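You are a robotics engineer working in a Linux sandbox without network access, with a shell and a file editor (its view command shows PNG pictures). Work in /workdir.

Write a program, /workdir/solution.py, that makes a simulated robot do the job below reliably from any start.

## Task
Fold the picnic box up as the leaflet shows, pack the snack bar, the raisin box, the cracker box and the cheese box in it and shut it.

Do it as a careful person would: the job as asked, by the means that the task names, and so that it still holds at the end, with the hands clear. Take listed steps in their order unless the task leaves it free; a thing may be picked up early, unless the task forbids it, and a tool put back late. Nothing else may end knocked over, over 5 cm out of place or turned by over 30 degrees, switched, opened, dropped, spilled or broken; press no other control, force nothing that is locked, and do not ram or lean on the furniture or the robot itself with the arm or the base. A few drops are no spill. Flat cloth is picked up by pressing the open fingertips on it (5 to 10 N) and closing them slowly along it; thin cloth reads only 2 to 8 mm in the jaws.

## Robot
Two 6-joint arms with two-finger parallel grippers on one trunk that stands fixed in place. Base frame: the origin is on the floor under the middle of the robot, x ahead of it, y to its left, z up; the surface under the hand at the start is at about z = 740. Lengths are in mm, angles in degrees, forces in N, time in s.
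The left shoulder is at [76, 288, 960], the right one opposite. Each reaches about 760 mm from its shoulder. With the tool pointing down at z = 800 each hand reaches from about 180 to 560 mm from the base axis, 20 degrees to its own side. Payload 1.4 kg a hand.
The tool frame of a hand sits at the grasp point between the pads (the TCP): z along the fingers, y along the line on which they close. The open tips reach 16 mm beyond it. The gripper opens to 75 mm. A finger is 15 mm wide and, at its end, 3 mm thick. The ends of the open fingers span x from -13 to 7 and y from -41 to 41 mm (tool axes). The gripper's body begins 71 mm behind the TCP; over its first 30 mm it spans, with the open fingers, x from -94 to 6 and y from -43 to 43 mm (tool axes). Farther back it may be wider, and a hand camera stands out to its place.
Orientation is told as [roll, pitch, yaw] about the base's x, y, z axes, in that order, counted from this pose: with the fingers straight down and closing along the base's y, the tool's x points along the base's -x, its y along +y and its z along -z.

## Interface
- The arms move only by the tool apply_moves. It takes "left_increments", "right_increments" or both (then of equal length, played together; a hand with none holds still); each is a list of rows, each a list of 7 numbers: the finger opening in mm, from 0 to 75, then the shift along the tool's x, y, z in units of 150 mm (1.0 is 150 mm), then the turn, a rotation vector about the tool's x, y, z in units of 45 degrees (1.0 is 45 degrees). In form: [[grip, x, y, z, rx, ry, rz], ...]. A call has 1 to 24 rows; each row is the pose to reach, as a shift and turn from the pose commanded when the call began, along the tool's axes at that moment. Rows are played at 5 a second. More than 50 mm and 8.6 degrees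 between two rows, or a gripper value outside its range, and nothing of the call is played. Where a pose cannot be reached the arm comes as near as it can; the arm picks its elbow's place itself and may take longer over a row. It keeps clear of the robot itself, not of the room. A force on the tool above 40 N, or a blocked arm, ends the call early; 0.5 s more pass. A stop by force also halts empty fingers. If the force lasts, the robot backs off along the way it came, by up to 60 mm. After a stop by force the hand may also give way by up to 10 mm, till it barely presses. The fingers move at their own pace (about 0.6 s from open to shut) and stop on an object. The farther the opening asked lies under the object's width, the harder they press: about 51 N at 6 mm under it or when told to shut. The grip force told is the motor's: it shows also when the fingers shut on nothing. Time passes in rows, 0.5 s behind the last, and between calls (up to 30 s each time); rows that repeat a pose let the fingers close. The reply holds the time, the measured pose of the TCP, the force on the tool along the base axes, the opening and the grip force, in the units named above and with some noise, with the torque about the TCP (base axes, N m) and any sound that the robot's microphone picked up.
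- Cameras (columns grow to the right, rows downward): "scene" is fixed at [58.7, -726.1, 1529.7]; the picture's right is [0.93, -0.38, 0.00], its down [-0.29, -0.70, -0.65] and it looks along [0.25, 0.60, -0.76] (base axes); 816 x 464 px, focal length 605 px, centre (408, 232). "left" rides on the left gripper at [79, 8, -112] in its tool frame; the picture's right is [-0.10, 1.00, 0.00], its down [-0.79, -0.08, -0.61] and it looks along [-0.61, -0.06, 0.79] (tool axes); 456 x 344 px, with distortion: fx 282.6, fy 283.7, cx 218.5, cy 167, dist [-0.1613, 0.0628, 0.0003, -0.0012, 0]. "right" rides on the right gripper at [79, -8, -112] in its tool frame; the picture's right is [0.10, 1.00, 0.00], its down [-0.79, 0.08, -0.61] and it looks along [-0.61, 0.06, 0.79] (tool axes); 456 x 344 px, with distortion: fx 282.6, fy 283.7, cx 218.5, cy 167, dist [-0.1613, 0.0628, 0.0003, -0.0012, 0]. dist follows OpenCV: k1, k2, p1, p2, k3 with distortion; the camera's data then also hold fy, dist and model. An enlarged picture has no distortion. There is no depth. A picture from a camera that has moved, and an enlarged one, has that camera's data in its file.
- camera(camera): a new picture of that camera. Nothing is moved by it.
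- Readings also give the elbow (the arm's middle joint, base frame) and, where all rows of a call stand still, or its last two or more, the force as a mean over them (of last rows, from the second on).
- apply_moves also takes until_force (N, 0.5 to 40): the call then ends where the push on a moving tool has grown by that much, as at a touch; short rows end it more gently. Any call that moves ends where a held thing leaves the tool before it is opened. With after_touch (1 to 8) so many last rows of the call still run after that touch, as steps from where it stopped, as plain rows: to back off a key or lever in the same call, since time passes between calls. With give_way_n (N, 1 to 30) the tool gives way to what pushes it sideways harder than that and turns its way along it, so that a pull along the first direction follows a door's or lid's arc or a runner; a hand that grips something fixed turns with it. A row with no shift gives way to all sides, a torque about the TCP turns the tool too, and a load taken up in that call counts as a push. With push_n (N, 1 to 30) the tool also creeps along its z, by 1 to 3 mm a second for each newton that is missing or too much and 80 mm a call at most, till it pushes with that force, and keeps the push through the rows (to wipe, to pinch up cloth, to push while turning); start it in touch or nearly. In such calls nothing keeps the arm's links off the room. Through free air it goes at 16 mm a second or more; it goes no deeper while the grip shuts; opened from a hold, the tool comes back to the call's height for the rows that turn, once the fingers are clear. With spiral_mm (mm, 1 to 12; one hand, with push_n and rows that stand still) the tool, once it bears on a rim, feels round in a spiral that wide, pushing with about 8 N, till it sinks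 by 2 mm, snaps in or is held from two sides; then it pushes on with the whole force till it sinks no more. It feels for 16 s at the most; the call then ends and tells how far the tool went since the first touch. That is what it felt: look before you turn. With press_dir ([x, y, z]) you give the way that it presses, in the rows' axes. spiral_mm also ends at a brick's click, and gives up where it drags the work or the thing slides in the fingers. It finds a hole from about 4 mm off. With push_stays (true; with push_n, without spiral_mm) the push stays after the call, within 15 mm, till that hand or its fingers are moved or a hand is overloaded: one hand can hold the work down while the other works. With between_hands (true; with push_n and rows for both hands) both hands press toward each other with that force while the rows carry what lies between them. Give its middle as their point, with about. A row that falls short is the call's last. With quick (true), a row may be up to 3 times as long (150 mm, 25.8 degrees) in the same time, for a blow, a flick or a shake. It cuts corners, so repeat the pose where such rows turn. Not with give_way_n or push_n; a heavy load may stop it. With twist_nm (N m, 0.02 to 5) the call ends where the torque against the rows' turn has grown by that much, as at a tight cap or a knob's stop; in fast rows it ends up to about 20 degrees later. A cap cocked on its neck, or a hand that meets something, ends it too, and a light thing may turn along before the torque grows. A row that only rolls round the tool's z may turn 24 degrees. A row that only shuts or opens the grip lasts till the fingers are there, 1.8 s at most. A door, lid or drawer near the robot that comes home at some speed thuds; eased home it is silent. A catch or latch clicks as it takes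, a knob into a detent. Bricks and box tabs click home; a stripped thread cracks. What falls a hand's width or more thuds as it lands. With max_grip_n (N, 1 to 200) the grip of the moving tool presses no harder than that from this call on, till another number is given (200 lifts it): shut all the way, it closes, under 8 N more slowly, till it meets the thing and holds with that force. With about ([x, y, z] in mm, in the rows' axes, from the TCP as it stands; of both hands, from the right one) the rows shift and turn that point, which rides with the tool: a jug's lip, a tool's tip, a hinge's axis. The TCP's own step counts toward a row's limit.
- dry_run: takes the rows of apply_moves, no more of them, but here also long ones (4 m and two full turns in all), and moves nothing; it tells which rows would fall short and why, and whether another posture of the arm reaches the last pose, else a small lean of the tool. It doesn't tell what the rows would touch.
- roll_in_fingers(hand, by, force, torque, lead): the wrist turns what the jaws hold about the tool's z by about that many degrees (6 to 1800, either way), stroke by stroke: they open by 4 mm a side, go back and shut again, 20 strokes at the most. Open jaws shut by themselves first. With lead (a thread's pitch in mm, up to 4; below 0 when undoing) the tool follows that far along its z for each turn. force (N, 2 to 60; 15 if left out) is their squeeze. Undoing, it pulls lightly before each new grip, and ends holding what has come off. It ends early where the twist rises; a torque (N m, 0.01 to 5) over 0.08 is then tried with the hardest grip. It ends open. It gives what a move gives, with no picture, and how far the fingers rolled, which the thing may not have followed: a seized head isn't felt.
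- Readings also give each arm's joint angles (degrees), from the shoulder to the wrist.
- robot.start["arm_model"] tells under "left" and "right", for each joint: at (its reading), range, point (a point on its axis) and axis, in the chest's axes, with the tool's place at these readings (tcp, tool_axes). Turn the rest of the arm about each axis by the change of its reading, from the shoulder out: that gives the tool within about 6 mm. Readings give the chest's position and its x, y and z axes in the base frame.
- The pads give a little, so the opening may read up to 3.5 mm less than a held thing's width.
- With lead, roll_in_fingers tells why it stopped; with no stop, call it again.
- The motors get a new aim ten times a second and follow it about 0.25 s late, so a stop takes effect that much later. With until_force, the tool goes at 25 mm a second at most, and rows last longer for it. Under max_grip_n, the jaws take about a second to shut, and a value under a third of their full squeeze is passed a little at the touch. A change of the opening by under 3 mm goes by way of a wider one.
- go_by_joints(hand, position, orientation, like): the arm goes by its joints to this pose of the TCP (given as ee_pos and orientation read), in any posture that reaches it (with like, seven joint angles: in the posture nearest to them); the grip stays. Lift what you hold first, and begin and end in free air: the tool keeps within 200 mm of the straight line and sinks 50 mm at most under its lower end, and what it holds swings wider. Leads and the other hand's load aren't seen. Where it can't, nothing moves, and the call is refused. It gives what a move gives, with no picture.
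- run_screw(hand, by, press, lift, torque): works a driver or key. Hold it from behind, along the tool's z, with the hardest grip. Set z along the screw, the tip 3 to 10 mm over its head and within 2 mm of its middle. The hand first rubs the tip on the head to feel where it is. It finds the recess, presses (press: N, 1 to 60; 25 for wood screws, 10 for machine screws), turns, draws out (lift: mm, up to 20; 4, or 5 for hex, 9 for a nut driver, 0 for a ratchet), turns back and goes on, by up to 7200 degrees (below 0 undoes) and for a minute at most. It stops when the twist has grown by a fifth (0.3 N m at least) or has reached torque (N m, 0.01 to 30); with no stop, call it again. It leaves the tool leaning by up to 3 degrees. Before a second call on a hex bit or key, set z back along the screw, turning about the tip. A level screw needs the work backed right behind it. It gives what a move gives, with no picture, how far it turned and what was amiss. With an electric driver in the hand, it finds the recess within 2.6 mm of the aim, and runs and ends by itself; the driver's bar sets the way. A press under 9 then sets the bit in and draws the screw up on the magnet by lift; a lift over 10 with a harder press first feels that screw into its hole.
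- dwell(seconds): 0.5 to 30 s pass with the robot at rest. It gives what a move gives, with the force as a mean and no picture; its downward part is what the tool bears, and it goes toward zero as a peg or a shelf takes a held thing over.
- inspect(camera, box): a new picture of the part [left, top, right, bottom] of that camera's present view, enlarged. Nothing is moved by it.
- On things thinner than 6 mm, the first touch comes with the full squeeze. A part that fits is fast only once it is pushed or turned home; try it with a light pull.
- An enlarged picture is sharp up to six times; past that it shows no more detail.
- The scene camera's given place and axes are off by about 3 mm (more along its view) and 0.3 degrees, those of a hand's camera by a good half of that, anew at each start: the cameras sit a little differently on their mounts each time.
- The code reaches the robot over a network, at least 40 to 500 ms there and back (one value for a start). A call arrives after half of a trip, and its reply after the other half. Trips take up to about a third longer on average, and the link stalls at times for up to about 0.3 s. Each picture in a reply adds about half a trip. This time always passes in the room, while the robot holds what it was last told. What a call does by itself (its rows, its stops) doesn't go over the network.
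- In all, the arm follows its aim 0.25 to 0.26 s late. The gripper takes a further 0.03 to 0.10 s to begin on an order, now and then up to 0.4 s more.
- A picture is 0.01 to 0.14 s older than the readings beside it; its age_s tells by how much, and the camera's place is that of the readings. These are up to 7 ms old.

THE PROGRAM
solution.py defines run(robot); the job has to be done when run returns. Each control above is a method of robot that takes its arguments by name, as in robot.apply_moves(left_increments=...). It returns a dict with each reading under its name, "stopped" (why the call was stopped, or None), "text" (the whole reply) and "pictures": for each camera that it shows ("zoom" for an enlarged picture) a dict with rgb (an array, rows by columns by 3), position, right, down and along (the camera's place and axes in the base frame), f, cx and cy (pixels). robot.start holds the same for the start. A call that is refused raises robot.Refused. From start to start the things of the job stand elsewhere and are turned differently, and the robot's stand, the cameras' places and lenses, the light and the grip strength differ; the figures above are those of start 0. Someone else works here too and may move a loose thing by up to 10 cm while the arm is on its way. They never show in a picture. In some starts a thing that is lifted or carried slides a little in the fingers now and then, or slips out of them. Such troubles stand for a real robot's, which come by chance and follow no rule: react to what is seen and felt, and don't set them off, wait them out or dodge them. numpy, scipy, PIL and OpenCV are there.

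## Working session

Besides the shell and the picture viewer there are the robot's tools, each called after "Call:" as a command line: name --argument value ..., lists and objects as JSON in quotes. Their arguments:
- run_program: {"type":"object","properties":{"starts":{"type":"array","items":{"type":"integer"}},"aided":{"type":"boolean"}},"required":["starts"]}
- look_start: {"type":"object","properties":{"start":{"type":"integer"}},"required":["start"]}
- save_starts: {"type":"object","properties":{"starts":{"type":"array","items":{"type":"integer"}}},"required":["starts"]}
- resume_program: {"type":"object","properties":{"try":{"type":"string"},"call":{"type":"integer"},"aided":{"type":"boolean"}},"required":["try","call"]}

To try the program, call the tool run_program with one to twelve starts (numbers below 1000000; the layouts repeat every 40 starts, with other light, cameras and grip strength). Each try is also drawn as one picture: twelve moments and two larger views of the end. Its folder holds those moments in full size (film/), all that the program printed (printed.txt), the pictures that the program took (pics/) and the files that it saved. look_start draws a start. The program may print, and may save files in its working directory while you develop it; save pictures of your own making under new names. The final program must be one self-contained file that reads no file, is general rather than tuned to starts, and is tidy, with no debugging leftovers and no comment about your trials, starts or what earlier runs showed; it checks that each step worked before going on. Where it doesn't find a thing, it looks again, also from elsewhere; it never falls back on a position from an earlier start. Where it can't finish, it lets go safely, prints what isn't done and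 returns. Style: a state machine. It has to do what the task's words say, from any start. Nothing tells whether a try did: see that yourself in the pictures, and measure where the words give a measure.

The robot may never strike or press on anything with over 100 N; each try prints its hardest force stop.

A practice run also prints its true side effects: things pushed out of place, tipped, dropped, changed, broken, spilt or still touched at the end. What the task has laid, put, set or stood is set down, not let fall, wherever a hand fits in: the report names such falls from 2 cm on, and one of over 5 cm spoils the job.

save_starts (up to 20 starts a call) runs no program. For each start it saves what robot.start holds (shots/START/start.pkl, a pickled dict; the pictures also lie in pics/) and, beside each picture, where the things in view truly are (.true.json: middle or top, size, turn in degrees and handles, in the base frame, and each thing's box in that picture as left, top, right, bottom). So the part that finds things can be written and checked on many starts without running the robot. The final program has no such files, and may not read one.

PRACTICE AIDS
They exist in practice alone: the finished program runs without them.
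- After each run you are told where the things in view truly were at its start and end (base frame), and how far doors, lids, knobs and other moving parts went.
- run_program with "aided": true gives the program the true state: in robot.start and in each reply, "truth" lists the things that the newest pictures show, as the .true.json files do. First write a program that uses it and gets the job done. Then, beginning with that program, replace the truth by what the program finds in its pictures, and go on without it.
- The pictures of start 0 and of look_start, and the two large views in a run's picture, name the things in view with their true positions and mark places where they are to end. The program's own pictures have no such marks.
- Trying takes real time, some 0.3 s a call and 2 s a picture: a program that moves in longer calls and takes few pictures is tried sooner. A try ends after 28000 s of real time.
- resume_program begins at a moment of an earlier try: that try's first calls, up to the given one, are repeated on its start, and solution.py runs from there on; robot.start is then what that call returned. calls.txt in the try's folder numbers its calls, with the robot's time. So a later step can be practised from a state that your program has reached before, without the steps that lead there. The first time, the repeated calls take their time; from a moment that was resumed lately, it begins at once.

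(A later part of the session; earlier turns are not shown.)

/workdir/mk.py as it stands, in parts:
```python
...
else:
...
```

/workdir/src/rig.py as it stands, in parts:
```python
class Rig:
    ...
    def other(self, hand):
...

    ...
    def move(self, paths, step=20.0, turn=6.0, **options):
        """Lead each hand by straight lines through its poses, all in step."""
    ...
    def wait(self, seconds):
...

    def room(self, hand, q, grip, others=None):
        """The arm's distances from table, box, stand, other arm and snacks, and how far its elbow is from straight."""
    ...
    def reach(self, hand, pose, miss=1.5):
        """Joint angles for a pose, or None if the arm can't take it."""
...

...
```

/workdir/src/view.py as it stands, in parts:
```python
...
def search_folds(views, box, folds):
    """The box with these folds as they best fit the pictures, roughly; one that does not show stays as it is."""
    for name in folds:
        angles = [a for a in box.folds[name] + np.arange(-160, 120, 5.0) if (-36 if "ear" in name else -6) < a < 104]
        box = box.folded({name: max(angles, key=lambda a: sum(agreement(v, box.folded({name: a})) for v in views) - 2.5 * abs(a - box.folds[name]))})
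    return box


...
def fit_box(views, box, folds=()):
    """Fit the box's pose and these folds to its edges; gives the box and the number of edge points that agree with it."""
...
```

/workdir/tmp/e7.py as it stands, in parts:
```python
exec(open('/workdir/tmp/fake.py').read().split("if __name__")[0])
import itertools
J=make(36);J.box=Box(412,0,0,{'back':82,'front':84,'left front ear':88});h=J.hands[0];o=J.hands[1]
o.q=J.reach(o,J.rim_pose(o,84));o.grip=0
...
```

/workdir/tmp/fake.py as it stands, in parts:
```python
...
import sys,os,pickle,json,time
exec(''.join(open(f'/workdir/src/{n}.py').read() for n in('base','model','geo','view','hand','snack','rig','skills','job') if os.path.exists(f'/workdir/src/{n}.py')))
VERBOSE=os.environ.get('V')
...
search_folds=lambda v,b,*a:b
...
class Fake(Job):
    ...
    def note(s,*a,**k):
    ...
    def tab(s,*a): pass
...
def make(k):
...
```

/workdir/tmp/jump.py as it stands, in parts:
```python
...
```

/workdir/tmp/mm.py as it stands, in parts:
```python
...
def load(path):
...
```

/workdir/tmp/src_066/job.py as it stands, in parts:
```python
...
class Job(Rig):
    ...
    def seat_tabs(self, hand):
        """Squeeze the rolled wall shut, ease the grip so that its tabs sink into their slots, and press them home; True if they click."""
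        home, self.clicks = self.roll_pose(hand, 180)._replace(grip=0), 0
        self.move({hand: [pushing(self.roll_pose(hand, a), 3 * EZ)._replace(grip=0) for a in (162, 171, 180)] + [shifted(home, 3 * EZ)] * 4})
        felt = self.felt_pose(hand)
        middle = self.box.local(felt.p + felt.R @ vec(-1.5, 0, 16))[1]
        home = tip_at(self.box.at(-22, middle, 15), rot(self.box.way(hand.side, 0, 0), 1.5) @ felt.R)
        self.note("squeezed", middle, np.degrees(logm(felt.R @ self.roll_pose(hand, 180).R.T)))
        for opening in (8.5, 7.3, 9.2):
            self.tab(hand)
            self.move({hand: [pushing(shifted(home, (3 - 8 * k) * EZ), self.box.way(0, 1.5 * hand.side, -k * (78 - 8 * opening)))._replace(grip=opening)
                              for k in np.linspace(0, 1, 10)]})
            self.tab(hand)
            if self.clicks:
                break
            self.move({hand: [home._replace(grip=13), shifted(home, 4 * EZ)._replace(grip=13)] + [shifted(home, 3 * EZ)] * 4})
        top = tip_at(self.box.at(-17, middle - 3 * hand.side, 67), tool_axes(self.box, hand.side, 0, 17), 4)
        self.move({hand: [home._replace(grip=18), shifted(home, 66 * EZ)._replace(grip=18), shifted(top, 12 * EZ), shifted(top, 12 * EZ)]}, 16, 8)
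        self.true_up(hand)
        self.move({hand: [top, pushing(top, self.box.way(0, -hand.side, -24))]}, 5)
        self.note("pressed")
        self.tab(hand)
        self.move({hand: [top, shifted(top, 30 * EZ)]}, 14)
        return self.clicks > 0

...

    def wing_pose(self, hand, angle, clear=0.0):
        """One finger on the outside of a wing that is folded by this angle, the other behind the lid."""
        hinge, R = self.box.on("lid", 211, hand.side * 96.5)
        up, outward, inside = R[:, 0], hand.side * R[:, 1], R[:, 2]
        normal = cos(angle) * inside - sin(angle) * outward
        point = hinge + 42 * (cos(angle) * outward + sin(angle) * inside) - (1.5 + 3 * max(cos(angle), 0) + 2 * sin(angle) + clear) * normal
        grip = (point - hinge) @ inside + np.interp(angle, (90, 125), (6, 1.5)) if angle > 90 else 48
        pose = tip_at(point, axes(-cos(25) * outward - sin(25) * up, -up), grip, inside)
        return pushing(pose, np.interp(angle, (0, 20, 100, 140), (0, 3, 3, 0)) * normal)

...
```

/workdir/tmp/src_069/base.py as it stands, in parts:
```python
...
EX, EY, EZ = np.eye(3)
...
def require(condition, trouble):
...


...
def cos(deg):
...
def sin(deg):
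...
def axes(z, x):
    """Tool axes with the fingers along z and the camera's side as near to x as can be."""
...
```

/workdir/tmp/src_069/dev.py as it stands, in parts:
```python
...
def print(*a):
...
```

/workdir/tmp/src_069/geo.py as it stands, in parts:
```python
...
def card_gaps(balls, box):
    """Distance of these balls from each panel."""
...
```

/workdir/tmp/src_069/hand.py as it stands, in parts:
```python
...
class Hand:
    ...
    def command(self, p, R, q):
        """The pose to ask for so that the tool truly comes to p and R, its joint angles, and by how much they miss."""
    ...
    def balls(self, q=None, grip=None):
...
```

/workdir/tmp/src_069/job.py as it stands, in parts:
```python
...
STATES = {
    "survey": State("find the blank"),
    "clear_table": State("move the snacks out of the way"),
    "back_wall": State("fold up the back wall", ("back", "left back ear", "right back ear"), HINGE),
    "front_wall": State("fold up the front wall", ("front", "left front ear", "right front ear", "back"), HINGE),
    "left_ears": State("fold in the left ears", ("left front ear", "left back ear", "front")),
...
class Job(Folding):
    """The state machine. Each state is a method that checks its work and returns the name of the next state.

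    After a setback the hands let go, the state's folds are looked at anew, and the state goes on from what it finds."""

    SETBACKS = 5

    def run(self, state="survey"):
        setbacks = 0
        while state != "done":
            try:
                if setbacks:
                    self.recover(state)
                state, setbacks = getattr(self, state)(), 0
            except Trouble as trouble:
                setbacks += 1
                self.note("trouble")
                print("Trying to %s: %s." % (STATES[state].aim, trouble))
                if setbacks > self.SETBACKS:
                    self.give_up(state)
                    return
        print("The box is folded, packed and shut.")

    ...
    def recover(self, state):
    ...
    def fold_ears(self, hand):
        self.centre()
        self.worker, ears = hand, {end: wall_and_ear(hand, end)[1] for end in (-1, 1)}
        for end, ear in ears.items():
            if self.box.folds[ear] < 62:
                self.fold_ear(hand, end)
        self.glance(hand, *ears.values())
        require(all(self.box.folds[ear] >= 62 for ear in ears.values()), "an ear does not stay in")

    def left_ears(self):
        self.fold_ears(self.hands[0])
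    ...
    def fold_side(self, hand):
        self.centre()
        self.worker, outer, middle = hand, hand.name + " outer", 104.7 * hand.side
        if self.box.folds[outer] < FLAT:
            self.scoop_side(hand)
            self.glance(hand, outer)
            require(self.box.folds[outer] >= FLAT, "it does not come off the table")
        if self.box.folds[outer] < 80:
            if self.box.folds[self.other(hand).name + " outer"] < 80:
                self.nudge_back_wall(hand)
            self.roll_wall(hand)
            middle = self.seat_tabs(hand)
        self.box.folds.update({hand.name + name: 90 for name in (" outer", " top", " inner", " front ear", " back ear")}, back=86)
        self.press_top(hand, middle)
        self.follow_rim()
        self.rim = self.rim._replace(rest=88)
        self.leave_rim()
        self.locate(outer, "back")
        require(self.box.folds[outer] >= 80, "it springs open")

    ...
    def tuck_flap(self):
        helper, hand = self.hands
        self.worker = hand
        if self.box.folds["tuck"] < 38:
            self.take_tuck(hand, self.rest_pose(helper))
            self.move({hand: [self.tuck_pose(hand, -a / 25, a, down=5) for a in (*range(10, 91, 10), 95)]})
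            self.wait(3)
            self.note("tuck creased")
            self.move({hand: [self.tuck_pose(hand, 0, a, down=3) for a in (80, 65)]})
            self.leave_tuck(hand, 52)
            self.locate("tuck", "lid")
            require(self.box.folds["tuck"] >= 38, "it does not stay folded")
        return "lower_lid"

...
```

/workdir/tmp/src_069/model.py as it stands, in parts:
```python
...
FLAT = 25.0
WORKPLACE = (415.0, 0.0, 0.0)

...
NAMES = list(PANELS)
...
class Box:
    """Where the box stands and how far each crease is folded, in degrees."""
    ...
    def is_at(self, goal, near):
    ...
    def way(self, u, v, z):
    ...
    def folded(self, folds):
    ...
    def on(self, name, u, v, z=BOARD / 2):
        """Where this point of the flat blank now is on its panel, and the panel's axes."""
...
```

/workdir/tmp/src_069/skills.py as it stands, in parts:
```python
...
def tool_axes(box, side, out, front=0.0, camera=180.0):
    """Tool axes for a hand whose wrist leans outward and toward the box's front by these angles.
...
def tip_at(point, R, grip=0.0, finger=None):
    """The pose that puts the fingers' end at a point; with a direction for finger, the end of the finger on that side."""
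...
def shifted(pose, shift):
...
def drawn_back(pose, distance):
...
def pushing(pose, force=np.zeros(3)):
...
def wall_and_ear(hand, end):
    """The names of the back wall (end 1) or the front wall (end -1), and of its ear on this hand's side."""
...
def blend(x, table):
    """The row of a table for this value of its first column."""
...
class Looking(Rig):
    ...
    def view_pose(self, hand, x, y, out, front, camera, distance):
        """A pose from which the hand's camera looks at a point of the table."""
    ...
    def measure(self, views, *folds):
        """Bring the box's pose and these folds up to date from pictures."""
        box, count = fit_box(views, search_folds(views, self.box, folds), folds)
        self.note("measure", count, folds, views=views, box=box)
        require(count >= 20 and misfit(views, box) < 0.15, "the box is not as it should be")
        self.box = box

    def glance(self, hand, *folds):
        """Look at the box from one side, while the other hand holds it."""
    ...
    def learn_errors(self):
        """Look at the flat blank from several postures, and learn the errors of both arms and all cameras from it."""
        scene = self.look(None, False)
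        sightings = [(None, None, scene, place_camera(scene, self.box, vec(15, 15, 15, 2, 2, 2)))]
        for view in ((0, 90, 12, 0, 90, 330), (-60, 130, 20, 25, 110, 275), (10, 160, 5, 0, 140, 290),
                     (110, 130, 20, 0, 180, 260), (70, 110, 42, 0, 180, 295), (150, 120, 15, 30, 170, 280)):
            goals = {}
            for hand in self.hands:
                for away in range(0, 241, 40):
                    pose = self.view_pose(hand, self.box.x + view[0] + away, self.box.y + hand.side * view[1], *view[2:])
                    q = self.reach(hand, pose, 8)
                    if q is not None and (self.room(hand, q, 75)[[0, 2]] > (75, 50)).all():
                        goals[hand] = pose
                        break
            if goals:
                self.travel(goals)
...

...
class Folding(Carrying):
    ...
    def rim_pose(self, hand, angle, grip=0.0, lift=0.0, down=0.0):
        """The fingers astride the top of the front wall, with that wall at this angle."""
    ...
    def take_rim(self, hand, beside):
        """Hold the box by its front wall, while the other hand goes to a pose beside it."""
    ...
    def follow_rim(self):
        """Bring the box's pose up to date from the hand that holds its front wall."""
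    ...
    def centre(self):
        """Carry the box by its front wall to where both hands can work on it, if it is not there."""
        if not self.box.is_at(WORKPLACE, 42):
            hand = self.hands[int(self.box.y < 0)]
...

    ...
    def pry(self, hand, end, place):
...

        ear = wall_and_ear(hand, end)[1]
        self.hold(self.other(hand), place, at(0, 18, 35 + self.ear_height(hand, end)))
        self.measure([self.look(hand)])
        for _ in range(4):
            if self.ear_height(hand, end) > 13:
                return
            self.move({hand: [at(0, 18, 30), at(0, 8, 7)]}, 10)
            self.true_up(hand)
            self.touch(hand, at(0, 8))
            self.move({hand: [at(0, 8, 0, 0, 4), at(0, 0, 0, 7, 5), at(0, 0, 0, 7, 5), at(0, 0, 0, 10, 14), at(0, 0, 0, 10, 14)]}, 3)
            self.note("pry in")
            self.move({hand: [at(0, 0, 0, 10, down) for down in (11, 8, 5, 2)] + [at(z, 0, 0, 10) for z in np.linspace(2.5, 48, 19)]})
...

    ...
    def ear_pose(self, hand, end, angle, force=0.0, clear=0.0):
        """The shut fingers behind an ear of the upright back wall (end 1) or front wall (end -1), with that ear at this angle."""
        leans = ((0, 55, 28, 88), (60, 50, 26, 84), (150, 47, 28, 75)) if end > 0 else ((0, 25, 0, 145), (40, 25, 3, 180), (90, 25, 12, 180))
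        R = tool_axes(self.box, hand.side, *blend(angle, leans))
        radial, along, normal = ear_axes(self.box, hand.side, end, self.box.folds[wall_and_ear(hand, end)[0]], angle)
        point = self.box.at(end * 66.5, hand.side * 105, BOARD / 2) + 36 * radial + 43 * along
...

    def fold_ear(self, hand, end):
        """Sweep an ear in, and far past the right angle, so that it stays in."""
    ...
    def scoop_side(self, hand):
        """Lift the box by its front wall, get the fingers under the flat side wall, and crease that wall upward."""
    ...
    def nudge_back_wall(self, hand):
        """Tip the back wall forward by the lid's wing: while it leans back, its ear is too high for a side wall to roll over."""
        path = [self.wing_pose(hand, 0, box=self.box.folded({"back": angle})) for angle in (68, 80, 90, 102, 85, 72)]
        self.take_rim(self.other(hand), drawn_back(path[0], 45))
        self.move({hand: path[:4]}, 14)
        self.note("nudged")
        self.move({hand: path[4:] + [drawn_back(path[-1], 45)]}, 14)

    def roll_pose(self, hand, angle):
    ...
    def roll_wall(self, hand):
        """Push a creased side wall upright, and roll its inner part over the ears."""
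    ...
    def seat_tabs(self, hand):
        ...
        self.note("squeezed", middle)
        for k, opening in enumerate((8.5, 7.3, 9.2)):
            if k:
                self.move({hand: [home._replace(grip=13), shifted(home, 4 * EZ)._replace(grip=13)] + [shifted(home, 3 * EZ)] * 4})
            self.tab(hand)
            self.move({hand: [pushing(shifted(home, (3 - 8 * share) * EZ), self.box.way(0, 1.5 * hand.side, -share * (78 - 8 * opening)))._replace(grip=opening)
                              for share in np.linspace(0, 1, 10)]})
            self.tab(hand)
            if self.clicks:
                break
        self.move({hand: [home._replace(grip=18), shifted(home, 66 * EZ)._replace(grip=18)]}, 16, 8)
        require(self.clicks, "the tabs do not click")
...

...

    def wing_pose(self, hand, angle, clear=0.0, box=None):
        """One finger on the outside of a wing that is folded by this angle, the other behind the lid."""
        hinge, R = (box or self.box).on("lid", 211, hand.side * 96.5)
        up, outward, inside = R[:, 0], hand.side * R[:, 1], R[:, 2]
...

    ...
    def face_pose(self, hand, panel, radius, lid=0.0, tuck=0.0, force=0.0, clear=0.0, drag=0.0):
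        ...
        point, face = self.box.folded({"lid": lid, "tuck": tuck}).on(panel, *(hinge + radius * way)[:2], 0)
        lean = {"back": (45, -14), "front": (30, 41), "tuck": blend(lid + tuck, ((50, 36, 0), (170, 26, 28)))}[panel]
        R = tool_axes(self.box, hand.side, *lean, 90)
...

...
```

```bash
cd /workdir; cat > tmp/ed.py <<'E'
def sub(f,a,b):
    f='/workdir/src/'+f+'.py';s=open(f).read(); assert s.count(a)==1,(f,a,s.count(a)); open(f,'w').write(s.replace(a,b))
E
python3 - <<'E'
exec(open('tmp/ed.py').read())
sub('model','WORKPLACE = (415.0, 0.0, 0.0)','EAR_IN = 83.0\nWORKPLACE = (411.0, 0.0, 0.0)')
sub('view','''        angles = [a for a in box.folds[name] + np.arange(-160, 120, 5.0) if (-36 if "ear" in name else -6) < a < 104]
''','''        angles = box.folds[name] + np.arange(-160, 120, 5.0)
        angles = [*angles[(angles > -36) & (angles < 56)], EAR_IN] if "ear" in name else angles[(angles > -6) & (angles < 104)]
''')
sub('skills','''        """Bring the box's pose and these folds up to date from pictures."""
        box, count = fit_box(views, search_folds(views, self.box, folds), folds)
''','''        """Bring the box's pose and these folds up to date from pictures; an ear that is folded in shows no outline to be fitted."""
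        box = search_folds(views, fit_box(views, self.box)[0], folds) if folds else self.box
        box, count = fit_box(views, box, [name for name in folds if box.folds[name] != EAR_IN])
''')
sub('skills','''        leans = ((0, 55, 28, 88), (60, 50, 26, 84), (150, 47, 28, 75)) if end > 0 else ((0, 25, 0, 145), (40, 25, 3, 180), (90, 25, 12, 180))
        R = tool_axes(self.box, hand.side, *blend(angle, leans))
''','''        back = ((-25, 58, 20, 150), (15, 58, 24, 143), (46, 56, 28, 88), (62, 50, 26, 84), (150, 47, 28, 75))
        front = ((0, 25, 0, 145), (40, 25, 3, 180), (90, 25, 12, 180))
        R = tool_axes(self.box, hand.side, *blend(angle, back if end > 0 else front))
''')
sub('skills','''        ear = wall_and_ear(hand, end)[1]
        start = min(self.box.folds[ear], 0) - 4
        first, last = self.ear_pose(hand, end, start, 0, 10), self.ear_pose(hand, end, 70)
        self.take_rim(self.other(hand), shifted(first, self.box.way(0, hand.side * 50, 25)))
        self.move({hand: [self.ear_pose(hand, end, start, 0, clear) for clear in (10, 0)]}, 14)
        self.move({hand: [self.ear_pose(hand, end, a, np.clip(a / 8, 0, 3)) for a in np.arange(144, start, -8)[::-1]]})
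        self.wait(3)
        self.note("creased")
        self.box.folds[ear] = 83
        self.move({hand: [self.ear_pose(hand, end, a) for a in (125, 105, 85, 70)] + [shifted(last, self.box.way(0, hand.side * 45, 35))]})
''','''        start, crease = (-26, 150) if end > 0 else (-8, 144)
        self.take_rim(self.other(hand), shifted(self.ear_pose(hand, end, start, 0, 10), self.box.way(0, hand.side * 50, 25)))
        self.move({hand: [self.ear_pose(hand, end, start, 0, clear) for clear in (10, 0)]}, 14)
        self.move({hand: [self.ear_pose(hand, end, a, np.clip(a / 8, 0, 3)) for a in range(start + 8, 105, 8)]})
        self.follow_rim()
        self.move({hand: [self.ear_pose(hand, end, a, 3) for a in np.linspace(112, crease, 6)]})
        self.wait(3)
        self.note("creased")
        self.box.folds[wall_and_ear(hand, end)[1]] = EAR_IN
        path = [self.ear_pose(hand, end, a) for a in (125, 105, 85, 70)]
        self.move({hand: path + [shifted(path[-1], self.box.way(0, hand.side * 45, 35))]})
''')
sub('skills','''        path = [self.wing_pose(hand, 0, box=self.box.folded({"back": angle})) for angle in (68, 80, 90, 102, 85, 72)]
        self.take_rim(self.other(hand), drawn_back(path[0], 45))
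        self.move({hand: path[:4]}, 14)
        self.note("nudged")
        self.move({hand: path[4:] + [drawn_back(path[-1], 45)]}, 14)
''','''        path = []
        for angle in (70, 80, 90, 102, 85, 74):
            point, face = self.box.folded({"back": angle}).on("lid", 205, hand.side * 125, -8)
            up, outward, inside = face[:, 0], hand.side * face[:, 1], face[:, 2]
            path.append(tip_at(point, axes(-cos(25) * outward - sin(25) * up - 0.15 * inside, -up)))
        self.take_rim(self.other(hand), drawn_back(path[0], 55))
        self.move({hand: path[:4]}, 14)
        self.note("nudged")
        self.move({hand: path[4:] + [drawn_back(path[-1], 55)]}, 14)
        self.box.folds["back"] = 86
''')
sub('skills','''    def wing_pose(self, hand, angle, clear=0.0, box=None):''','''    def wing_pose(self, hand, angle, clear=0.0):''')
sub('skills','''(box or self.box).on("lid", 211,''','''self.box.on("lid", 211,''')
sub('skills','''        for k, opening in enumerate((8.5, 7.3, 9.2)):
            if k:
                self.move({hand: [home._replace(grip=13), shifted(home, 4 * EZ)._replace(grip=13)] + [shifted(home, 3 * EZ)] * 4})
            self.tab(hand)
            self.move({hand: [pushing(shifted(home, (3 - 8 * share) * EZ), self.box.way(0, 1.5 * hand.side, -share * (78 - 8 * opening)))._replace(grip=opening)
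                              for share in np.linspace(0, 1, 10)]})
            self.tab(hand)
            if self.clicks:
                break
''','''        for opening in (8.5, 7.3, 9.2):
            self.tab(hand)
            eased = [pushing(shifted(home, (3 - 8 * share) * EZ), self.box.way(0, 1.5 * hand.side, -share * (78 - 8 * opening)))._replace(grip=opening)
                     for share in np.linspace(0, 1, 10)]
            self.move({hand: eased + [eased[-1]] * 3 + [eased[4], eased[1]]})
            self.tab(hand)
            if not self.clicks:
                self.move({hand: [home._replace(grip=13), shifted(home, 4 * EZ)._replace(grip=13)] + [shifted(home, 3 * EZ)] * 4})
            if self.clicks:
                break
''')
sub('skills','blend(lid + tuck, ((50, 36, 0), (170, 26, 28)))','blend(lid + tuck, ((50, 36, 12), (110, 31, 15), (170, 26, 28)))')
sub('skills','if not self.box.is_at(WORKPLACE, 42):','if not self.box.is_at(WORKPLACE, 32):')
sub('job','''        self.centre()
        self.worker, ears = hand, {end: wall_and_ear(hand, end)[1] for end in (-1, 1)}
        for end, ear in ears.items():
            if self.box.folds[ear] < 62:
                self.fold_ear(hand, end)
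        self.glance(hand, *ears.values())
        require(all(self.box.folds[ear] >= 62 for ear in ears.values()), "an ear does not stay in")
''','''        self.centre()
        self.worker, ears = hand, {end: wall_and_ear(hand, end)[1] for end in (-1, 1)}
        out = [end for end, ear in ears.items() if self.box.folds[ear] < EAR_IN or self.setbacks]
        for end in out:
            self.fold_ear(hand, end)
        if out:
            self.glance(hand, *ears.values())
            require(all(self.box.folds[ear] == EAR_IN for ear in ears.values()), "an ear does not stay in")
''')
sub('job','''        if self.box.folds[outer] < FLAT:
            self.scoop_side(hand)
            self.glance(hand, outer)
            require(self.box.folds[outer] >= FLAT, "it does not come off the table")
        if self.box.folds[outer] < 80:
            if self.box.folds[self.other(hand).name + " outer"] < 80:
                self.nudge_back_wall(hand)
            self.roll_wall(hand)
''','''        if self.box.folds[outer] < 20:
            self.fold_ears(hand)
            self.scoop_side(hand)
        if self.box.folds[outer] < 80:
            if self.box.folds[self.other(hand).name + " outer"] < 80:
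                self.nudge_back_wall(hand)
            self.glance(hand, outer, "back")
            require(self.box.folds[outer] >= 20, "it does not come off the table")
            require(self.box.folds["back"] > 80, "the back wall leans back too far")
            self.roll_wall(hand)
''')
sub('job','''        setbacks = 0
        while state != "done":
            try:
                if setbacks:
                    self.recover(state)
                state, setbacks = getattr(self, state)(), 0
            except Trouble as trouble:
                setbacks += 1
                self.note("trouble")
                print("Trying to %s: %s." % (STATES[state].aim, trouble))
                if setbacks > self.SETBACKS:
''','''        while state != "done":
            try:
                if self.setbacks:
                    self.recover(state)
                state = getattr(self, state)()
                self.setbacks = 0
            except Trouble as trouble:
                self.setbacks += 1
                self.note("trouble")
                print("Trying to %s: %s." % (STATES[state].aim, trouble))
                if self.setbacks > self.PATIENCE:
''')
sub('job','    SETBACKS = 5\n','    PATIENCE = 5\n    setbacks = 0\n')
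sub('job','''        helper, hand = self.hands
        self.worker = hand
        if self.box.folds["tuck"] < 38:
''','''        self.centre()
        helper, hand = self.hands
        self.worker = hand
        if self.box.folds["tuck"] < 38:
''')
E
sed -n 60,100p tmp/fake.py; N=1 python3 tmp/fake.py "[36]" clear_table 2>&1 | sed -n '/left_ears/,/left_side/p;/lower_lid/,$p' | cut -c1-150
```

```text
                if q is not h.arm.q0: J.miss=max(J.miss,o[3])
                return o
            h.command=c
        wrap()
    J.worker=J.hands[int(J.box.y<0)];J.low=np.full(4,999.);J.lim=np.full(6,999.);J.miss=0;J.hit=set()
    return J
def go(J,state,last='done',show=True):
    while state not in(last,'done'):
        J.low=np.full(4,999.);J.lim=np.full(6,999.);J.miss=0;J.hit=set();t=J.robot.t;c=time.time()
        try: nxt=getattr(J,state)()
        except Trouble as e: nxt='done';print('  TROUBLE',state,e)
        bad=J.low[0]<42 or J.low[1]<55 or J.low[2]<6 or J.miss>6
        if show or bad: print(f'  {state:14s} t{J.robot.t-t:4.0f} cpu{time.time()-c:3.0f} stand/arm/table/leaf',J.low.round().astype(int),'lim',J.lim.round().astype(int),'miss',round(J.miss,1),'BAD' if bad else '',*sorted(J.hit))
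        state=nxt
if __name__=='__main__':
    for k in eval(sys.argv[1]):
        J=make(k);print(k,round(J.box.x),round(J.box.y),round(J.box.yaw));go(J,sys.argv[2],sys.argv[3] if len(sys.argv)>3 else 'done',len(eval(sys.argv[1]))<4)
  left_ears      t  41 cpu  2 stand/arm/table/leaf [137  92  56 145] lim [131  61  35  46  29  29] miss 0.0 
       rim [ 59. 117.  92. 190.] 0.0
       follow [ 54. 136.  98. 199.] 0.0
       creased [ 74.  96. 101. 272.] 0.0
       follow [ 80. 103.  15. 141.] 0.0
       creased [129.  87.  66. 204.] 0.0
  right_ears     t  46 cpu  2 stand/arm/table/leaf [128  91  55 134] lim [128  63  31  52  28  27] miss 0.0 
       under [105. 151.  30.  33.] 0.0
       follow [999. 999. 999. 999.] 0
       upright [ 94. 159.  53.  93.] 0.0
       follow [101. 172. 107. 140.] 0.0
       nudged [122. 171. 100. 131.] 0.0 r:right wing-6
       follow [ 93. 118. 101. 152.] 0.0 r:right wing-6
       upright [ 91. 156.  91. 198.] 0.0
       held [ 63. 137.  82. 251.] 0.0
       squeezed [ 62.  65.  90. 276.] 0.0
       follow [ 57.  67.  84. 322.] 0.0
  right_side     t  64 cpu  3 stand/arm/table/leaf [ 88  91  93 197] lim [130  66  35  24  22  48] miss 0.0 
       rim [ 85. 224.  93.  88.] 0.0
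       rim [ 85. 186.  57.  47.] 0.0
       under [137. 289.  30.  32.] 0.0
       follow [999. 999. 999. 999.] 0
       upright [122. 155.  54.  88.] 0.0
       follow [123. 168. 108. 134.] 0.0
       follow [116. 126. 103. 143.] 0.0
       upright [116. 156.  91. 221.] 0.0
       held [ 88. 137.  82. 236.] 0.0
       squeezed [ 87.  69.  90. 249.] 0.0
       follow [ 82.  71.  83. 288.] 0.0
  left_side      t  75 cpu  5 stand/arm/table/leaf [113  95  93 205] lim [125  64  34  28  36  52] miss 0.0 
  lower_lid      t  19 cpu  2 stand/arm/table/leaf [163 247 190  95] lim [119  81  51  19  60  55] miss 0.0 
       felt [55. 90. 65. 21.] 0.0
       tuck [64. 30. 66. 19.] 0.0 l:back-6 l:lid-6
       tuck [196.  35.  66.  20.] 0.0 l:back-6 l:lid-6 r:lid-3 r:tuck-3 r:tuck-6
       tuck [171.  67.  66.  16.] 0.0 l:back-6 l:lid-6 r:tuck-6
       tuck [161.  80.  65.  11.] 0.0 l:back-3 l:back-6 l:lid-3 l:lid-6 r:tuck-6 r:tuck-9
       tuck [156.  83.  65.  11.] 0.0 l:back-6 l:lid-6 r:tuck-9
       tuck [156.  82.  65.  10.] 0.0 l:back-6 l:lid-3 l:lid-6 r:lid-3 r:tuck-9
       tuck [139.  87.  65.  10.] 0.0 l:back-6 l:lid-6 r:tuck-12 r:tuck-9
       tuck [115.  98.  65.  11.] 0.0 l:back-6 l:lid-3 l:lid-6 r:tuck-12
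       free [123.  53.  66.  18.] 0.0 l:back-3 l:lid-3 r:lid-12 r:lid-3 r:tuck-12 r:tuck-9
       shut [147.  56. 126.  22.] 0.0 r:lid-12 r:tuck-12
  shut_lid       t  38 cpu  2 stand/arm/table/leaf [150  58  67  20] lim [98 45 33  9 40 36] miss 0.0  r:lid-12 r:lid-6 r:tuck-12 r:tuck-3 r:tuck-9
```

```bash
cd /workdir; python3 - <<'E'
exec(open('tmp/ed.py').read())
sub('skills','((-25, 58, 20, 150), (15, 58, 24, 143), (46, 56, 28, 88)','((-25, 57, 20, 150), (15, 56, 24, 143), (46, 55, 28, 88)')
sub('skills','for away in range(0, 241, 40):','for away in (0, 40, -40, 80, -80, 120, 160, 200, 240):')
sub('skills','(self.room(hand, q, 75)[[0, 2]] > (75, 50)).all()','(self.room(hand, q, 75)[[0, 2, 5]] > (75, 50, 28)).all()')
E
cat > tmp/sv6.py <<'E'
exec(open('/workdir/tmp/fake.py').read().split("if __name__")[0])
for k in range(40):
    J=make(k);out=[]
    for hand in J.hands:
        o=[]
        for view in ((0, 90, 12, 0, 90, 330), (-60, 130, 20, 25, 110, 275), (10, 160, 5, 0, 140, 290),(110, 130, 20, 0, 180, 260), (70, 110, 42, 0, 180, 295), (150, 120, 15, 30, 170, 280)):
            a=None
            for away in (0, 40, -40, 80, -80, 120, 160, 200, 240):
                pose = J.view_pose(hand, J.box.x + view[0] + away, J.box.y + hand.side * view[1], *view[2:]);q = J.reach(hand, pose, 8)
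                if q is not None and (J.room(hand, q, 75)[[0, 2, 5]] > (75, 50, 28)).all(): a=away;break
            o.append(a)
        out.append(o)
    if any(a is None or a<0 for o in out for a in o): print(k,round(J.box.x),round(J.box.y),out)
E
python3 tmp/sv6.py
cat > tmp/e9.py <<'E'
exec(open('/workdir/tmp/fake.py').read().split("if __name__")[0])
for pose in ((411,0,0),(385,15,8),(385,-15,-8),(438,15,-8),(438,-15,8),(411,30,8),(411,-30,8)):
  for i in (0,1):
    J=make(36);J.box=Box(*pose,{'back':82,'front':84,'left front ear':83,'right front ear':83});h=J.hands[i];o=J.other(h);o.q=J.reach(o,J.rim_pose(o,84),50);o.grip=0
    idx=[NAMES.index(n) for n in(h.name+' wing','lid','back')];m=np.full(5,999.);miss=0
    for a,c in [(-26,10)]+[(a,0) for a in range(-26,151,8)]:
        p=J.ear_pose(h,1,a,0,c);q,off=h.command(p.p,p.R,h.arm.q0)[2:];b=h.balls(q,0);r=J.room(h,q,0);miss=max(miss,off)
        m=np.minimum(m,[card_gaps(b,J.box)[idx].min(),(b[:33,2]-b[:33,3]).min()-740,r[2],r[3],r[5]])
    print(pose,h.name,'wing/table/stand/arm/elbow',m.round(),'miss',round(miss,1))
E
python3 tmp/e9.py
```

```text
6 429 63 [[0, 0, 0, 0, 0, 0], [0, 0, 0, -40, 0, 0]]
9 432 76 [[0, 0, 0, 0, 0, 0], [0, 0, 0, -40, 0, 0]]
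14 439 131 [[0, 0, 0, -40, 0, 0], [0, 0, 0, -40, 0, 0]]
16 441 -29 [[0, 0, 0, -40, 0, 0], [0, 0, 0, -40, 0, 0]]
27 424 -61 [[0, 0, 0, -40, 0, 0], [0, 0, 0, 0, 0, 0]]
35 447 -13 [[0, 0, 0, -40, 0, 0], [0, 0, 0, -40, 0, 0]]
(411, 0, 0) left wing/table/stand/arm/elbow [ 14.  23. 155.  67.  75.] miss 0.0
(411, 0, 0) right wing/table/stand/arm/elbow [ 14.  23. 155.  67.  75.] miss 0.0
(385, 15, 8) left wing/table/stand/arm/elbow [ 14.  22. 108.  66. 100.] miss 0.0
(385, 15, 8) right wing/table/stand/arm/elbow [ 14.  24. 160.  67.  66.] miss 0.0
(385, -15, -8) left wing/table/stand/arm/elbow [ 14.  24. 160.  67.  66.] miss 0.0
(385, -15, -8) right wing/table/stand/arm/elbow [ 14.  22. 108.  66. 100.] miss 0.0
(438, 15, -8) left wing/table/stand/arm/elbow [ 14.  25. 179.  68.  27.] miss 0.0
(438, 15, -8) right wing/table/stand/arm/elbow [ 13.  23. 149.  66.  84.] miss 0.0
(438, -15, 8) left wing/table/stand/arm/elbow [ 13.  23. 149.  66.  84.] miss 0.0
(438, -15, 8) right wing/table/stand/arm/elbow [ 14.  25. 179.  68.  27.] miss 0.0
(411, 30, 8) left wing/table/stand/arm/elbow [ 14.  23. 129.  67.  91.] miss 0.0
(411, 30, 8) right wing/table/stand/arm/elbow [ 14.  24. 182.  67.  53.] miss 0.0
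(411, -30, 8) left wing/table/stand/arm/elbow [ 13.  23. 127.  66.  93.] miss 0.0
(411, -30, 8) right wing/table/stand/arm/elbow [ 14.  24. 187.  68.  49.] miss 0.0
```

```bash
cd /workdir; python3 tmp/jump.py 069 | cut -c1-200; cat > tmp/ins.py <<'E'
import pickle,sys,glob,numpy as np
for d in sorted(glob.glob('/workdir/runs/%s_start*'%sys.argv[1])):
    log=pickle.load(open(d+'/log.pkl','rb'));K={}
    for n,_,r,_ in log:
        T={t['name']:t for t in r.get('truth',[])}
        if 'picnic box' in T:
            b=T['picnic box'];a=np.radians(b['yaw']+90);R=np.array([[np.cos(a),np.sin(a)],[-np.sin(a),np.cos(a)]])
            for k in('snack bar','cheese box','cracker box','raisin box'):
                if k in T: t=T[k];K[k]='%s %d,%d,%d y%d t%d'%(k[:3],*(R@(np.array(t['centre'][:2])-b['centre'][:2])),t['centre'][2]-740,(t['yaw']-b['yaw']-90+45)%90-45,t['tilt'])
    print(d[-2:],' | '.join(K.values()))
E
python3 tmp/ins.py 069; cat runs/069_start46/printed.txt | tail -30 | cut -c1-260
```

```text
start40
start44
start46
start47
start48
start50
start51 332:snac [373, 19, 753]->[362, 24, 753] t0 332:rais [423, 80, 771]->[414, 85, 771] t0 332:crac [428, 24, 771]->[418, 28, 771] t0 332:chee [435, -26, 768]->[424, -22, 768] t0
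start52
start54
start55
start56
start58
40 sna 39,355,10 y8 t0 | che -37,-402,25 y-33 t0 | cra 93,-267,28 y-25 t0 | rai -114,215,28 y-28 t0
44 sna -30,0,13 y-1 t0 | che 16,-55,28 y-2 t0 | cra 16,-4,31 y-1 t0 | rai 25,51,31 y-1 t0
46 sna -29,0,13 y0 t0 | che 32,-1,28 y-2 t0 | cra 32,-54,31 y-2 t0 | rai 21,56,31 y-1 t0
47 sna -28,2,13 y-1 t0 | che 25,-55,28 y-1 t0 | cra 24,-6,31 y-1 t0 | rai 18,54,31 y0 t0
48 sna -27,0,13 y0 t0 | che 20,-3,28 y1 t0 | cra 25,-55,31 y0 t0 | rai 19,52,31 y1 t0
50 sna -49,458,10 y-44 t0 | che 84,-460,25 y-14 t0 | cra -29,-463,28 y-17 t0 | rai 66,462,28 y-13 t0
51 sna -30,0,13 y-2 t0 | che 27,-51,28 y-1 t0 | cra 26,0,31 y-1 t0 | rai 28,56,31 y-1 t0
52 sna -28,0,13 y-1 t0 | che 24,-4,28 y0 t0 | cra 19,-53,31 y-1 t0 | rai 18,52,31 y-1 t0
54 sna -9,465,10 y-21 t0 | che -75,-444,25 y-21 t0 | cra 42,-456,28 y-21 t0 | rai 131,452,28 y9 t0
55 sna -11,452,10 y-44 t0 | che 112,-466,25 y-14 t0 | cra -2,-471,28 y-14 t0 | rai 99,449,28 y16 t0
56 sna -28,0,13 y0 t0 | che 25,-49,28 y-2 t0 | cra 21,-4,31 y-1 t0 | rai 27,52,31 y0 t0
58 sna -29,-1,13 y0 t0 | che 18,-2,28 y-1 t0 | cra 26,-52,31 y-1 t0 | rai 18,52,31 y0 t0
357 end tip [-55, -172, 138] d [-1, 1, 0] a 0 F [2, 1, 0] H 0 | 394 13 5 LT92 RT92 RFE90 LFE90 LO90 LW90 LI88 RO90 RW90 RI87
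```

```bash
cd /workdir; cp -r src tmp/src_070; python3 mk.py done
```

```text
(no output)
```

Call:
run_program --starts '[60,62,63,65,66,67,68,69,70,71,72,73]' --aided true

```text
start 60: the program ran to its end; ended at 775 s after 383 calls; force stops 0; side effects: none; picture: runs/070_start60/film.png
truly, at the start (base frame, mm): picnic box middle [372.0, 29.0, 741.0], turned -56.0 degrees; snack bar middle [376.0, 362.0, 750.0], turned 175.0 degrees; picnic box inside top [375.0, 31.0, 743.0], turned -56.0 degrees; raisin box middle [611.0, 321.0, 768.0], turned -100.0 degrees; cracker box middle [683.0, -227.0, 768.0], turned 97.0 degrees; cheese box middle [455.0, -287.0, 765.0], turned 101.0 degrees; picnic box left back ear middle [376.0, 195.0, 741.0], turned to 0.0 degrees (shut 90.0, open 0.0); picnic box right front ear middle [368.0, -137.0, 741.0], turned to -0.0 degrees (shut 90.0, open 0.0); picnic box left outer wall middle [293.0, 145.0, 741.0], turned to 0.0 degrees (shut 90.0, open 0.0); picnic box left wall top middle [274.0, 173.0, 741.0], turned to 0.0 degrees (shut 90.0, open 0.0); picnic box front wall middle [291.0, -26.0, 741.0], turned to 0.0 degrees (shut 90.0, open 0.0); picnic box left inner wall middle [254.0, 202.0, 741.0], turned to 0.0 degrees (shut 90.0, open 0.0); picnic box back wall middle [453.0, 84.0, 741.0], turned to -0.0 degrees (shut 90.0, open 0.0); picnic box left lid wing middle [466.0, 239.0, 741.0], turned to 0.0 degrees (shut 90.0, open 0.0); picnic box right outer wall middle [450.0, -87.0, 741.0], turned to 0.0 degrees (shut 90.0, open 0.0); picnic box right wall top middle [470.0, -116.0, 741.0], turned to 0.0 degrees (shut 90.0, open 0.0)
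truly, at the end (base frame, mm): picnic box middle [402.0, 2.0, 741.0], turned -85.0 degrees; picnic box left wall top middle [393.0, 107.0, 804.0], turned to 93.1 degrees (shut 90.0, open 0.0); picnic box right wall top middle [411.0, -102.0, 804.0], turned to 92.7 degrees (shut 90.0, open 0.0); picnic box right front ear middle [372.0, -106.0, 774.0], turned to 89.6 degrees (shut 90.0, open 0.0); picnic box left front ear middle [354.0, 104.0, 774.0], turned to 89.6 degrees (shut 90.0, open 0.0); picnic box left outer wall middle [393.0, 111.0, 773.0], turned to 89.6 degrees (shut 90.0, open 0.0); picnic box left lid wing middle [393.0, 99.0, 779.0], turned to 89.3 degrees (shut 90.0, open 0.0); picnic box left inner wall middle [393.0, 104.0, 773.0], turned to 86.2 degrees (shut 90.0, open 0.0); picnic box right outer wall middle [411.0, -106.0, 773.0], turned to 89.6 degrees (shut 90.0, open 0.0); picnic box right lid wing middle [409.0, -94.0, 779.0], turned to 89.9 degrees (shut 90.0, open 0.0); picnic box right inner wall middle [410.0, -99.0, 773.0], turned to 86.7 degrees (shut 90.0, open 0.0); picnic box lid middle [402.0, 2.0, 802.0], turned to 90.9 degrees (shut 90.0, open 0.0); picnic box front wall middle [333.0, -3.0, 773.0], turned to 85.6 degrees (shut 90.0, open 0.0); picnic box tuck flap middle [338.0, -3.0, 772.0], turned to 88.6 degrees (shut 90.0, open 0.0); picnic box back wall middle [467.0, 8.0, 773.0], turned to 91.2 degrees (shut 90.0, open 0.0)
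truly, parts that move: picnic box left back ear turns from 90 (shut) to 0 (open) degrees: 0 at the start, -39 to 151.5 on the way, 89.6 at the end; picnic box right front ear turns from 90 (shut) to 0 (open) degrees: -0 at the start, -22.6 to 155.6 on the way, 89.6 at the end; picnic box left outer wall turns from 90 (shut) to 0 (open) degrees: 0 at the start, -0.2 to 90.4 on the way, 89.6 at the end; picnic box left wall top turns from 90 (shut) to 0 (open) degrees: 0 at the start, 0 to 98.3 on the way, 93.1 at the end; picnic box front wall turns from 90 (shut) to 0 (open) degrees: 0 at the start, 0 to 125.8 on the way, 85.6 at the end; picnic box left inner wall turns from 90 (shut) to 0 (open) degrees: 0 at the start, 0 to 109.8 on the way, 86.2 at the end; picnic box back wall turns from 90 (shut) to 0 (open) degrees: -0 at the start, -0 to 151.8 on the way, 91.2 at the end; picnic box left lid wing turns from 90 (shut) to 0 (open) degrees: 0 at the start, 0 to 156.9 on the way, 89.3 at the end
Trying to pack the snacks: a move was cut short, out of reach.
383 end tip [-56, -173, 136] d [0, 0, -1] a 0 F [2, 1, 0] H 1 | 402 2 5 LT93 RT93 RFE90 LFE90 LO90 LW89 LI86 RO90 RW90 RI87

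start 62: the program ran to its end; ended at 686 s after 310 calls; force stops 0; side effects: none; picture: runs/070_start62/film.png
truly, at the start (base frame, mm): picnic box middle [413.0, -10.0, 741.0], turned -107.0 degrees; snack bar middle [443.0, 324.0, 750.0], turned -100.0 degrees; picnic box inside top [417.0, -11.0, 743.0], turned -107.0 degrees; raisin box middle [647.0, 134.0, 768.0], turned 139.0 degrees; cracker box middle [333.0, -280.0, 768.0], turned -127.0 degrees; cheese box middle [537.0, -388.0, 765.0], turned 136.0 degrees; picnic box right front ear middle [281.0, -110.0, 741.0], turned to -0.0 degrees (shut 90.0, open 0.0); picnic box left front ear middle [361.0, 148.0, 741.0], turned to -0.0 degrees (shut 90.0, open 0.0); picnic box right outer wall middle [371.0, -143.0, 741.0], turned to 0.0 degrees (shut 90.0, open 0.0); picnic box right wall top middle [361.0, -177.0, 741.0], turned to 0.0 degrees (shut 90.0, open 0.0); picnic box right inner wall middle [351.0, -209.0, 741.0], turned to 0.0 degrees (shut 90.0, open 0.0); picnic box front wall middle [320.0, 19.0, 741.0], turned to 0.0 degrees (shut 90.0, open 0.0); picnic box left outer wall middle [455.0, 124.0, 741.0], turned to 0.0 degrees (shut 90.0, open 0.0); picnic box right back ear middle [465.0, -167.0, 741.0], turned to 0.0 degrees (shut 90.0, open 0.0); picnic box left wall top middle [465.0, 157.0, 741.0], turned to 0.0 degrees (shut 90.0, open 0.0); picnic box left inner wall middle [475.0, 190.0, 741.0], turned to 0.0 degrees (shut 90.0, open 0.0)
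truly, at the end (base frame, mm): picnic box middle [408.0, -36.0, 741.0], turned -98.0 degrees; snack bar middle [506.0, 460.0, 750.0], turned -165.0 degrees; picnic box inside top [412.0, -36.0, 743.0], turned -98.0 degrees; raisin box middle [321.0, 457.0, 768.0], turned 165.0 degrees; cracker box middle [503.0, -459.0, 768.0], turned 166.0 degrees; cheese box middle [385.0, -458.0, 765.0], turned 165.0 degrees; picnic box right lid wing middle [469.0, -166.0, 871.0], turned to 1.3 degrees (shut 90.0, open 0.0); picnic box right wall top middle [393.0, -140.0, 804.0], turned to 93.3 degrees (shut 90.0, open 0.0); picnic box left inner wall middle [434.0, 151.0, 796.0], turned to 1.3 degrees (shut 90.0, open 0.0); picnic box right outer wall middle [393.0, -143.0, 773.0], turned to 89.6 degrees (shut 90.0, open 0.0); picnic box right front ear middle [356.0, -135.0, 773.0], turned to 89.6 degrees (shut 90.0, open 0.0); picnic box right inner wall middle [394.0, -136.0, 773.0], turned to 86.1 degrees (shut 90.0, open 0.0); picnic box right back ear middle [432.0, -145.0, 774.0], turned to 89.5 degrees (shut 90.0, open 0.0); picnic box left wall top middle [431.0, 131.0, 769.0], turned to 29.6 degrees (shut 90.0, open 0.0); picnic box left outer wall middle [427.0, 100.0, 754.0], turned to 22.8 degrees (shut 90.0, open 0.0); picnic box left front ear middle [385.0, 73.0, 773.0], turned to 90.0 degrees (shut 90.0, open 0.0)
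truly, parts that move: picnic box right front ear turns from 90 (shut) to 0 (open) degrees: -0 at the start, -0 to 152.6 on the way, 89.6 at the end; picnic box left front ear turns from 90 (shut) to 0 (open) degrees: -0 at the start, -22.6 to 154.5 on the way, 90 at the end; picnic box right outer wall turns from 90 (shut) to 0 (open) degrees: 0 at the start, -0.2 to 90.3 on the way, 89.6 at the end; picnic box right wall top turns from 90 (shut) to 0 (open) degrees: 0 at the start, 0 to 98.1 on the way, 93.3 at the end; picnic box right inner wall turns from 90 (shut) to 0 (open) degrees: 0 at the start, 0 to 108.8 on the way, 86.1 at the end; picnic box front wall turns from 90 (shut) to 0 (open) degrees: 0 at the start, 0 to 126.9 on the way, 87.7 at the end; picnic box left outer wall turns from 90 (shut) to 0 (open) degrees: 0 at the start, -4.2 to 53.9 on the way, 22.8 at the end; picnic box right back ear turns from 90 (shut) to 0 (open) degrees: 0 at the start, -38.7 to 148.6 on the way, 89.5 at the end
Trying to roll over the left side wall: it does not come off the table.
Trying to roll over the left side wall: it does not come off the table.
Trying to roll over the left side wall: the box is not as it should be.
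Trying to roll over the left side wall: the box is not as it should be.
Trying to roll over the left side wall: the box is not as it should be.
Trying to roll over the left side wall: the box is not as it should be.
310 end tip [-164, 479, 145] d [1, -1, 1] a 0 F [-3, -2, 0] H 0 | 408 -36 -8 RT93 RO90 RFE90 RI86 RBE90 LT30 LO23 LFE90

start 63: the program ran to its end; ended at 654 s after 292 calls; force stops 1, the hardest at 51 N; side effects: none; picture: runs/070_start63/film.png
truly, at the start (base frame, mm): picnic box middle [321.0, 19.0, 741.0], turned -108.0 degrees; snack bar middle [284.0, 383.0, 750.0], turned -166.0 degrees; picnic box inside top [325.0, 18.0, 743.0], turned -108.0 degrees; raisin box middle [452.0, 279.0, 768.0], turned 51.0 degrees; cracker box middle [322.0, -337.0, 768.0], turned 3.0 degrees; cheese box middle [443.0, -441.0, 765.0], turned 22.0 degrees; picnic box left outer wall middle [365.0, 152.0, 741.0], turned to 0.0 degrees (shut 90.0, open 0.0); picnic box left front ear middle [272.0, 178.0, 741.0], turned to -0.0 degrees (shut 90.0, open 0.0); picnic box left wall top middle [376.0, 185.0, 741.0], turned to 0.0 degrees (shut 90.0, open 0.0); picnic box front wall middle [228.0, 50.0, 741.0], turned to 0.0 degrees (shut 90.0, open 0.0); picnic box right outer wall middle [277.0, -114.0, 741.0], turned to 0.0 degrees (shut 90.0, open 0.0); picnic box right wall top middle [266.0, -147.0, 741.0], turned to 0.0 degrees (shut 90.0, open 0.0); picnic box right back ear middle [371.0, -139.0, 741.0], turned to 0.0 degrees (shut 90.0, open 0.0); picnic box right inner wall middle [255.0, -179.0, 741.0], turned to 0.0 degrees (shut 90.0, open 0.0); picnic box left inner wall middle [387.0, 218.0, 741.0], turned to 0.0 degrees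 (shut 90.0, open 0.0); picnic box left back ear middle [455.0, 117.0, 741.0], turned to 0.0 degrees (shut 90.0, open 0.0)
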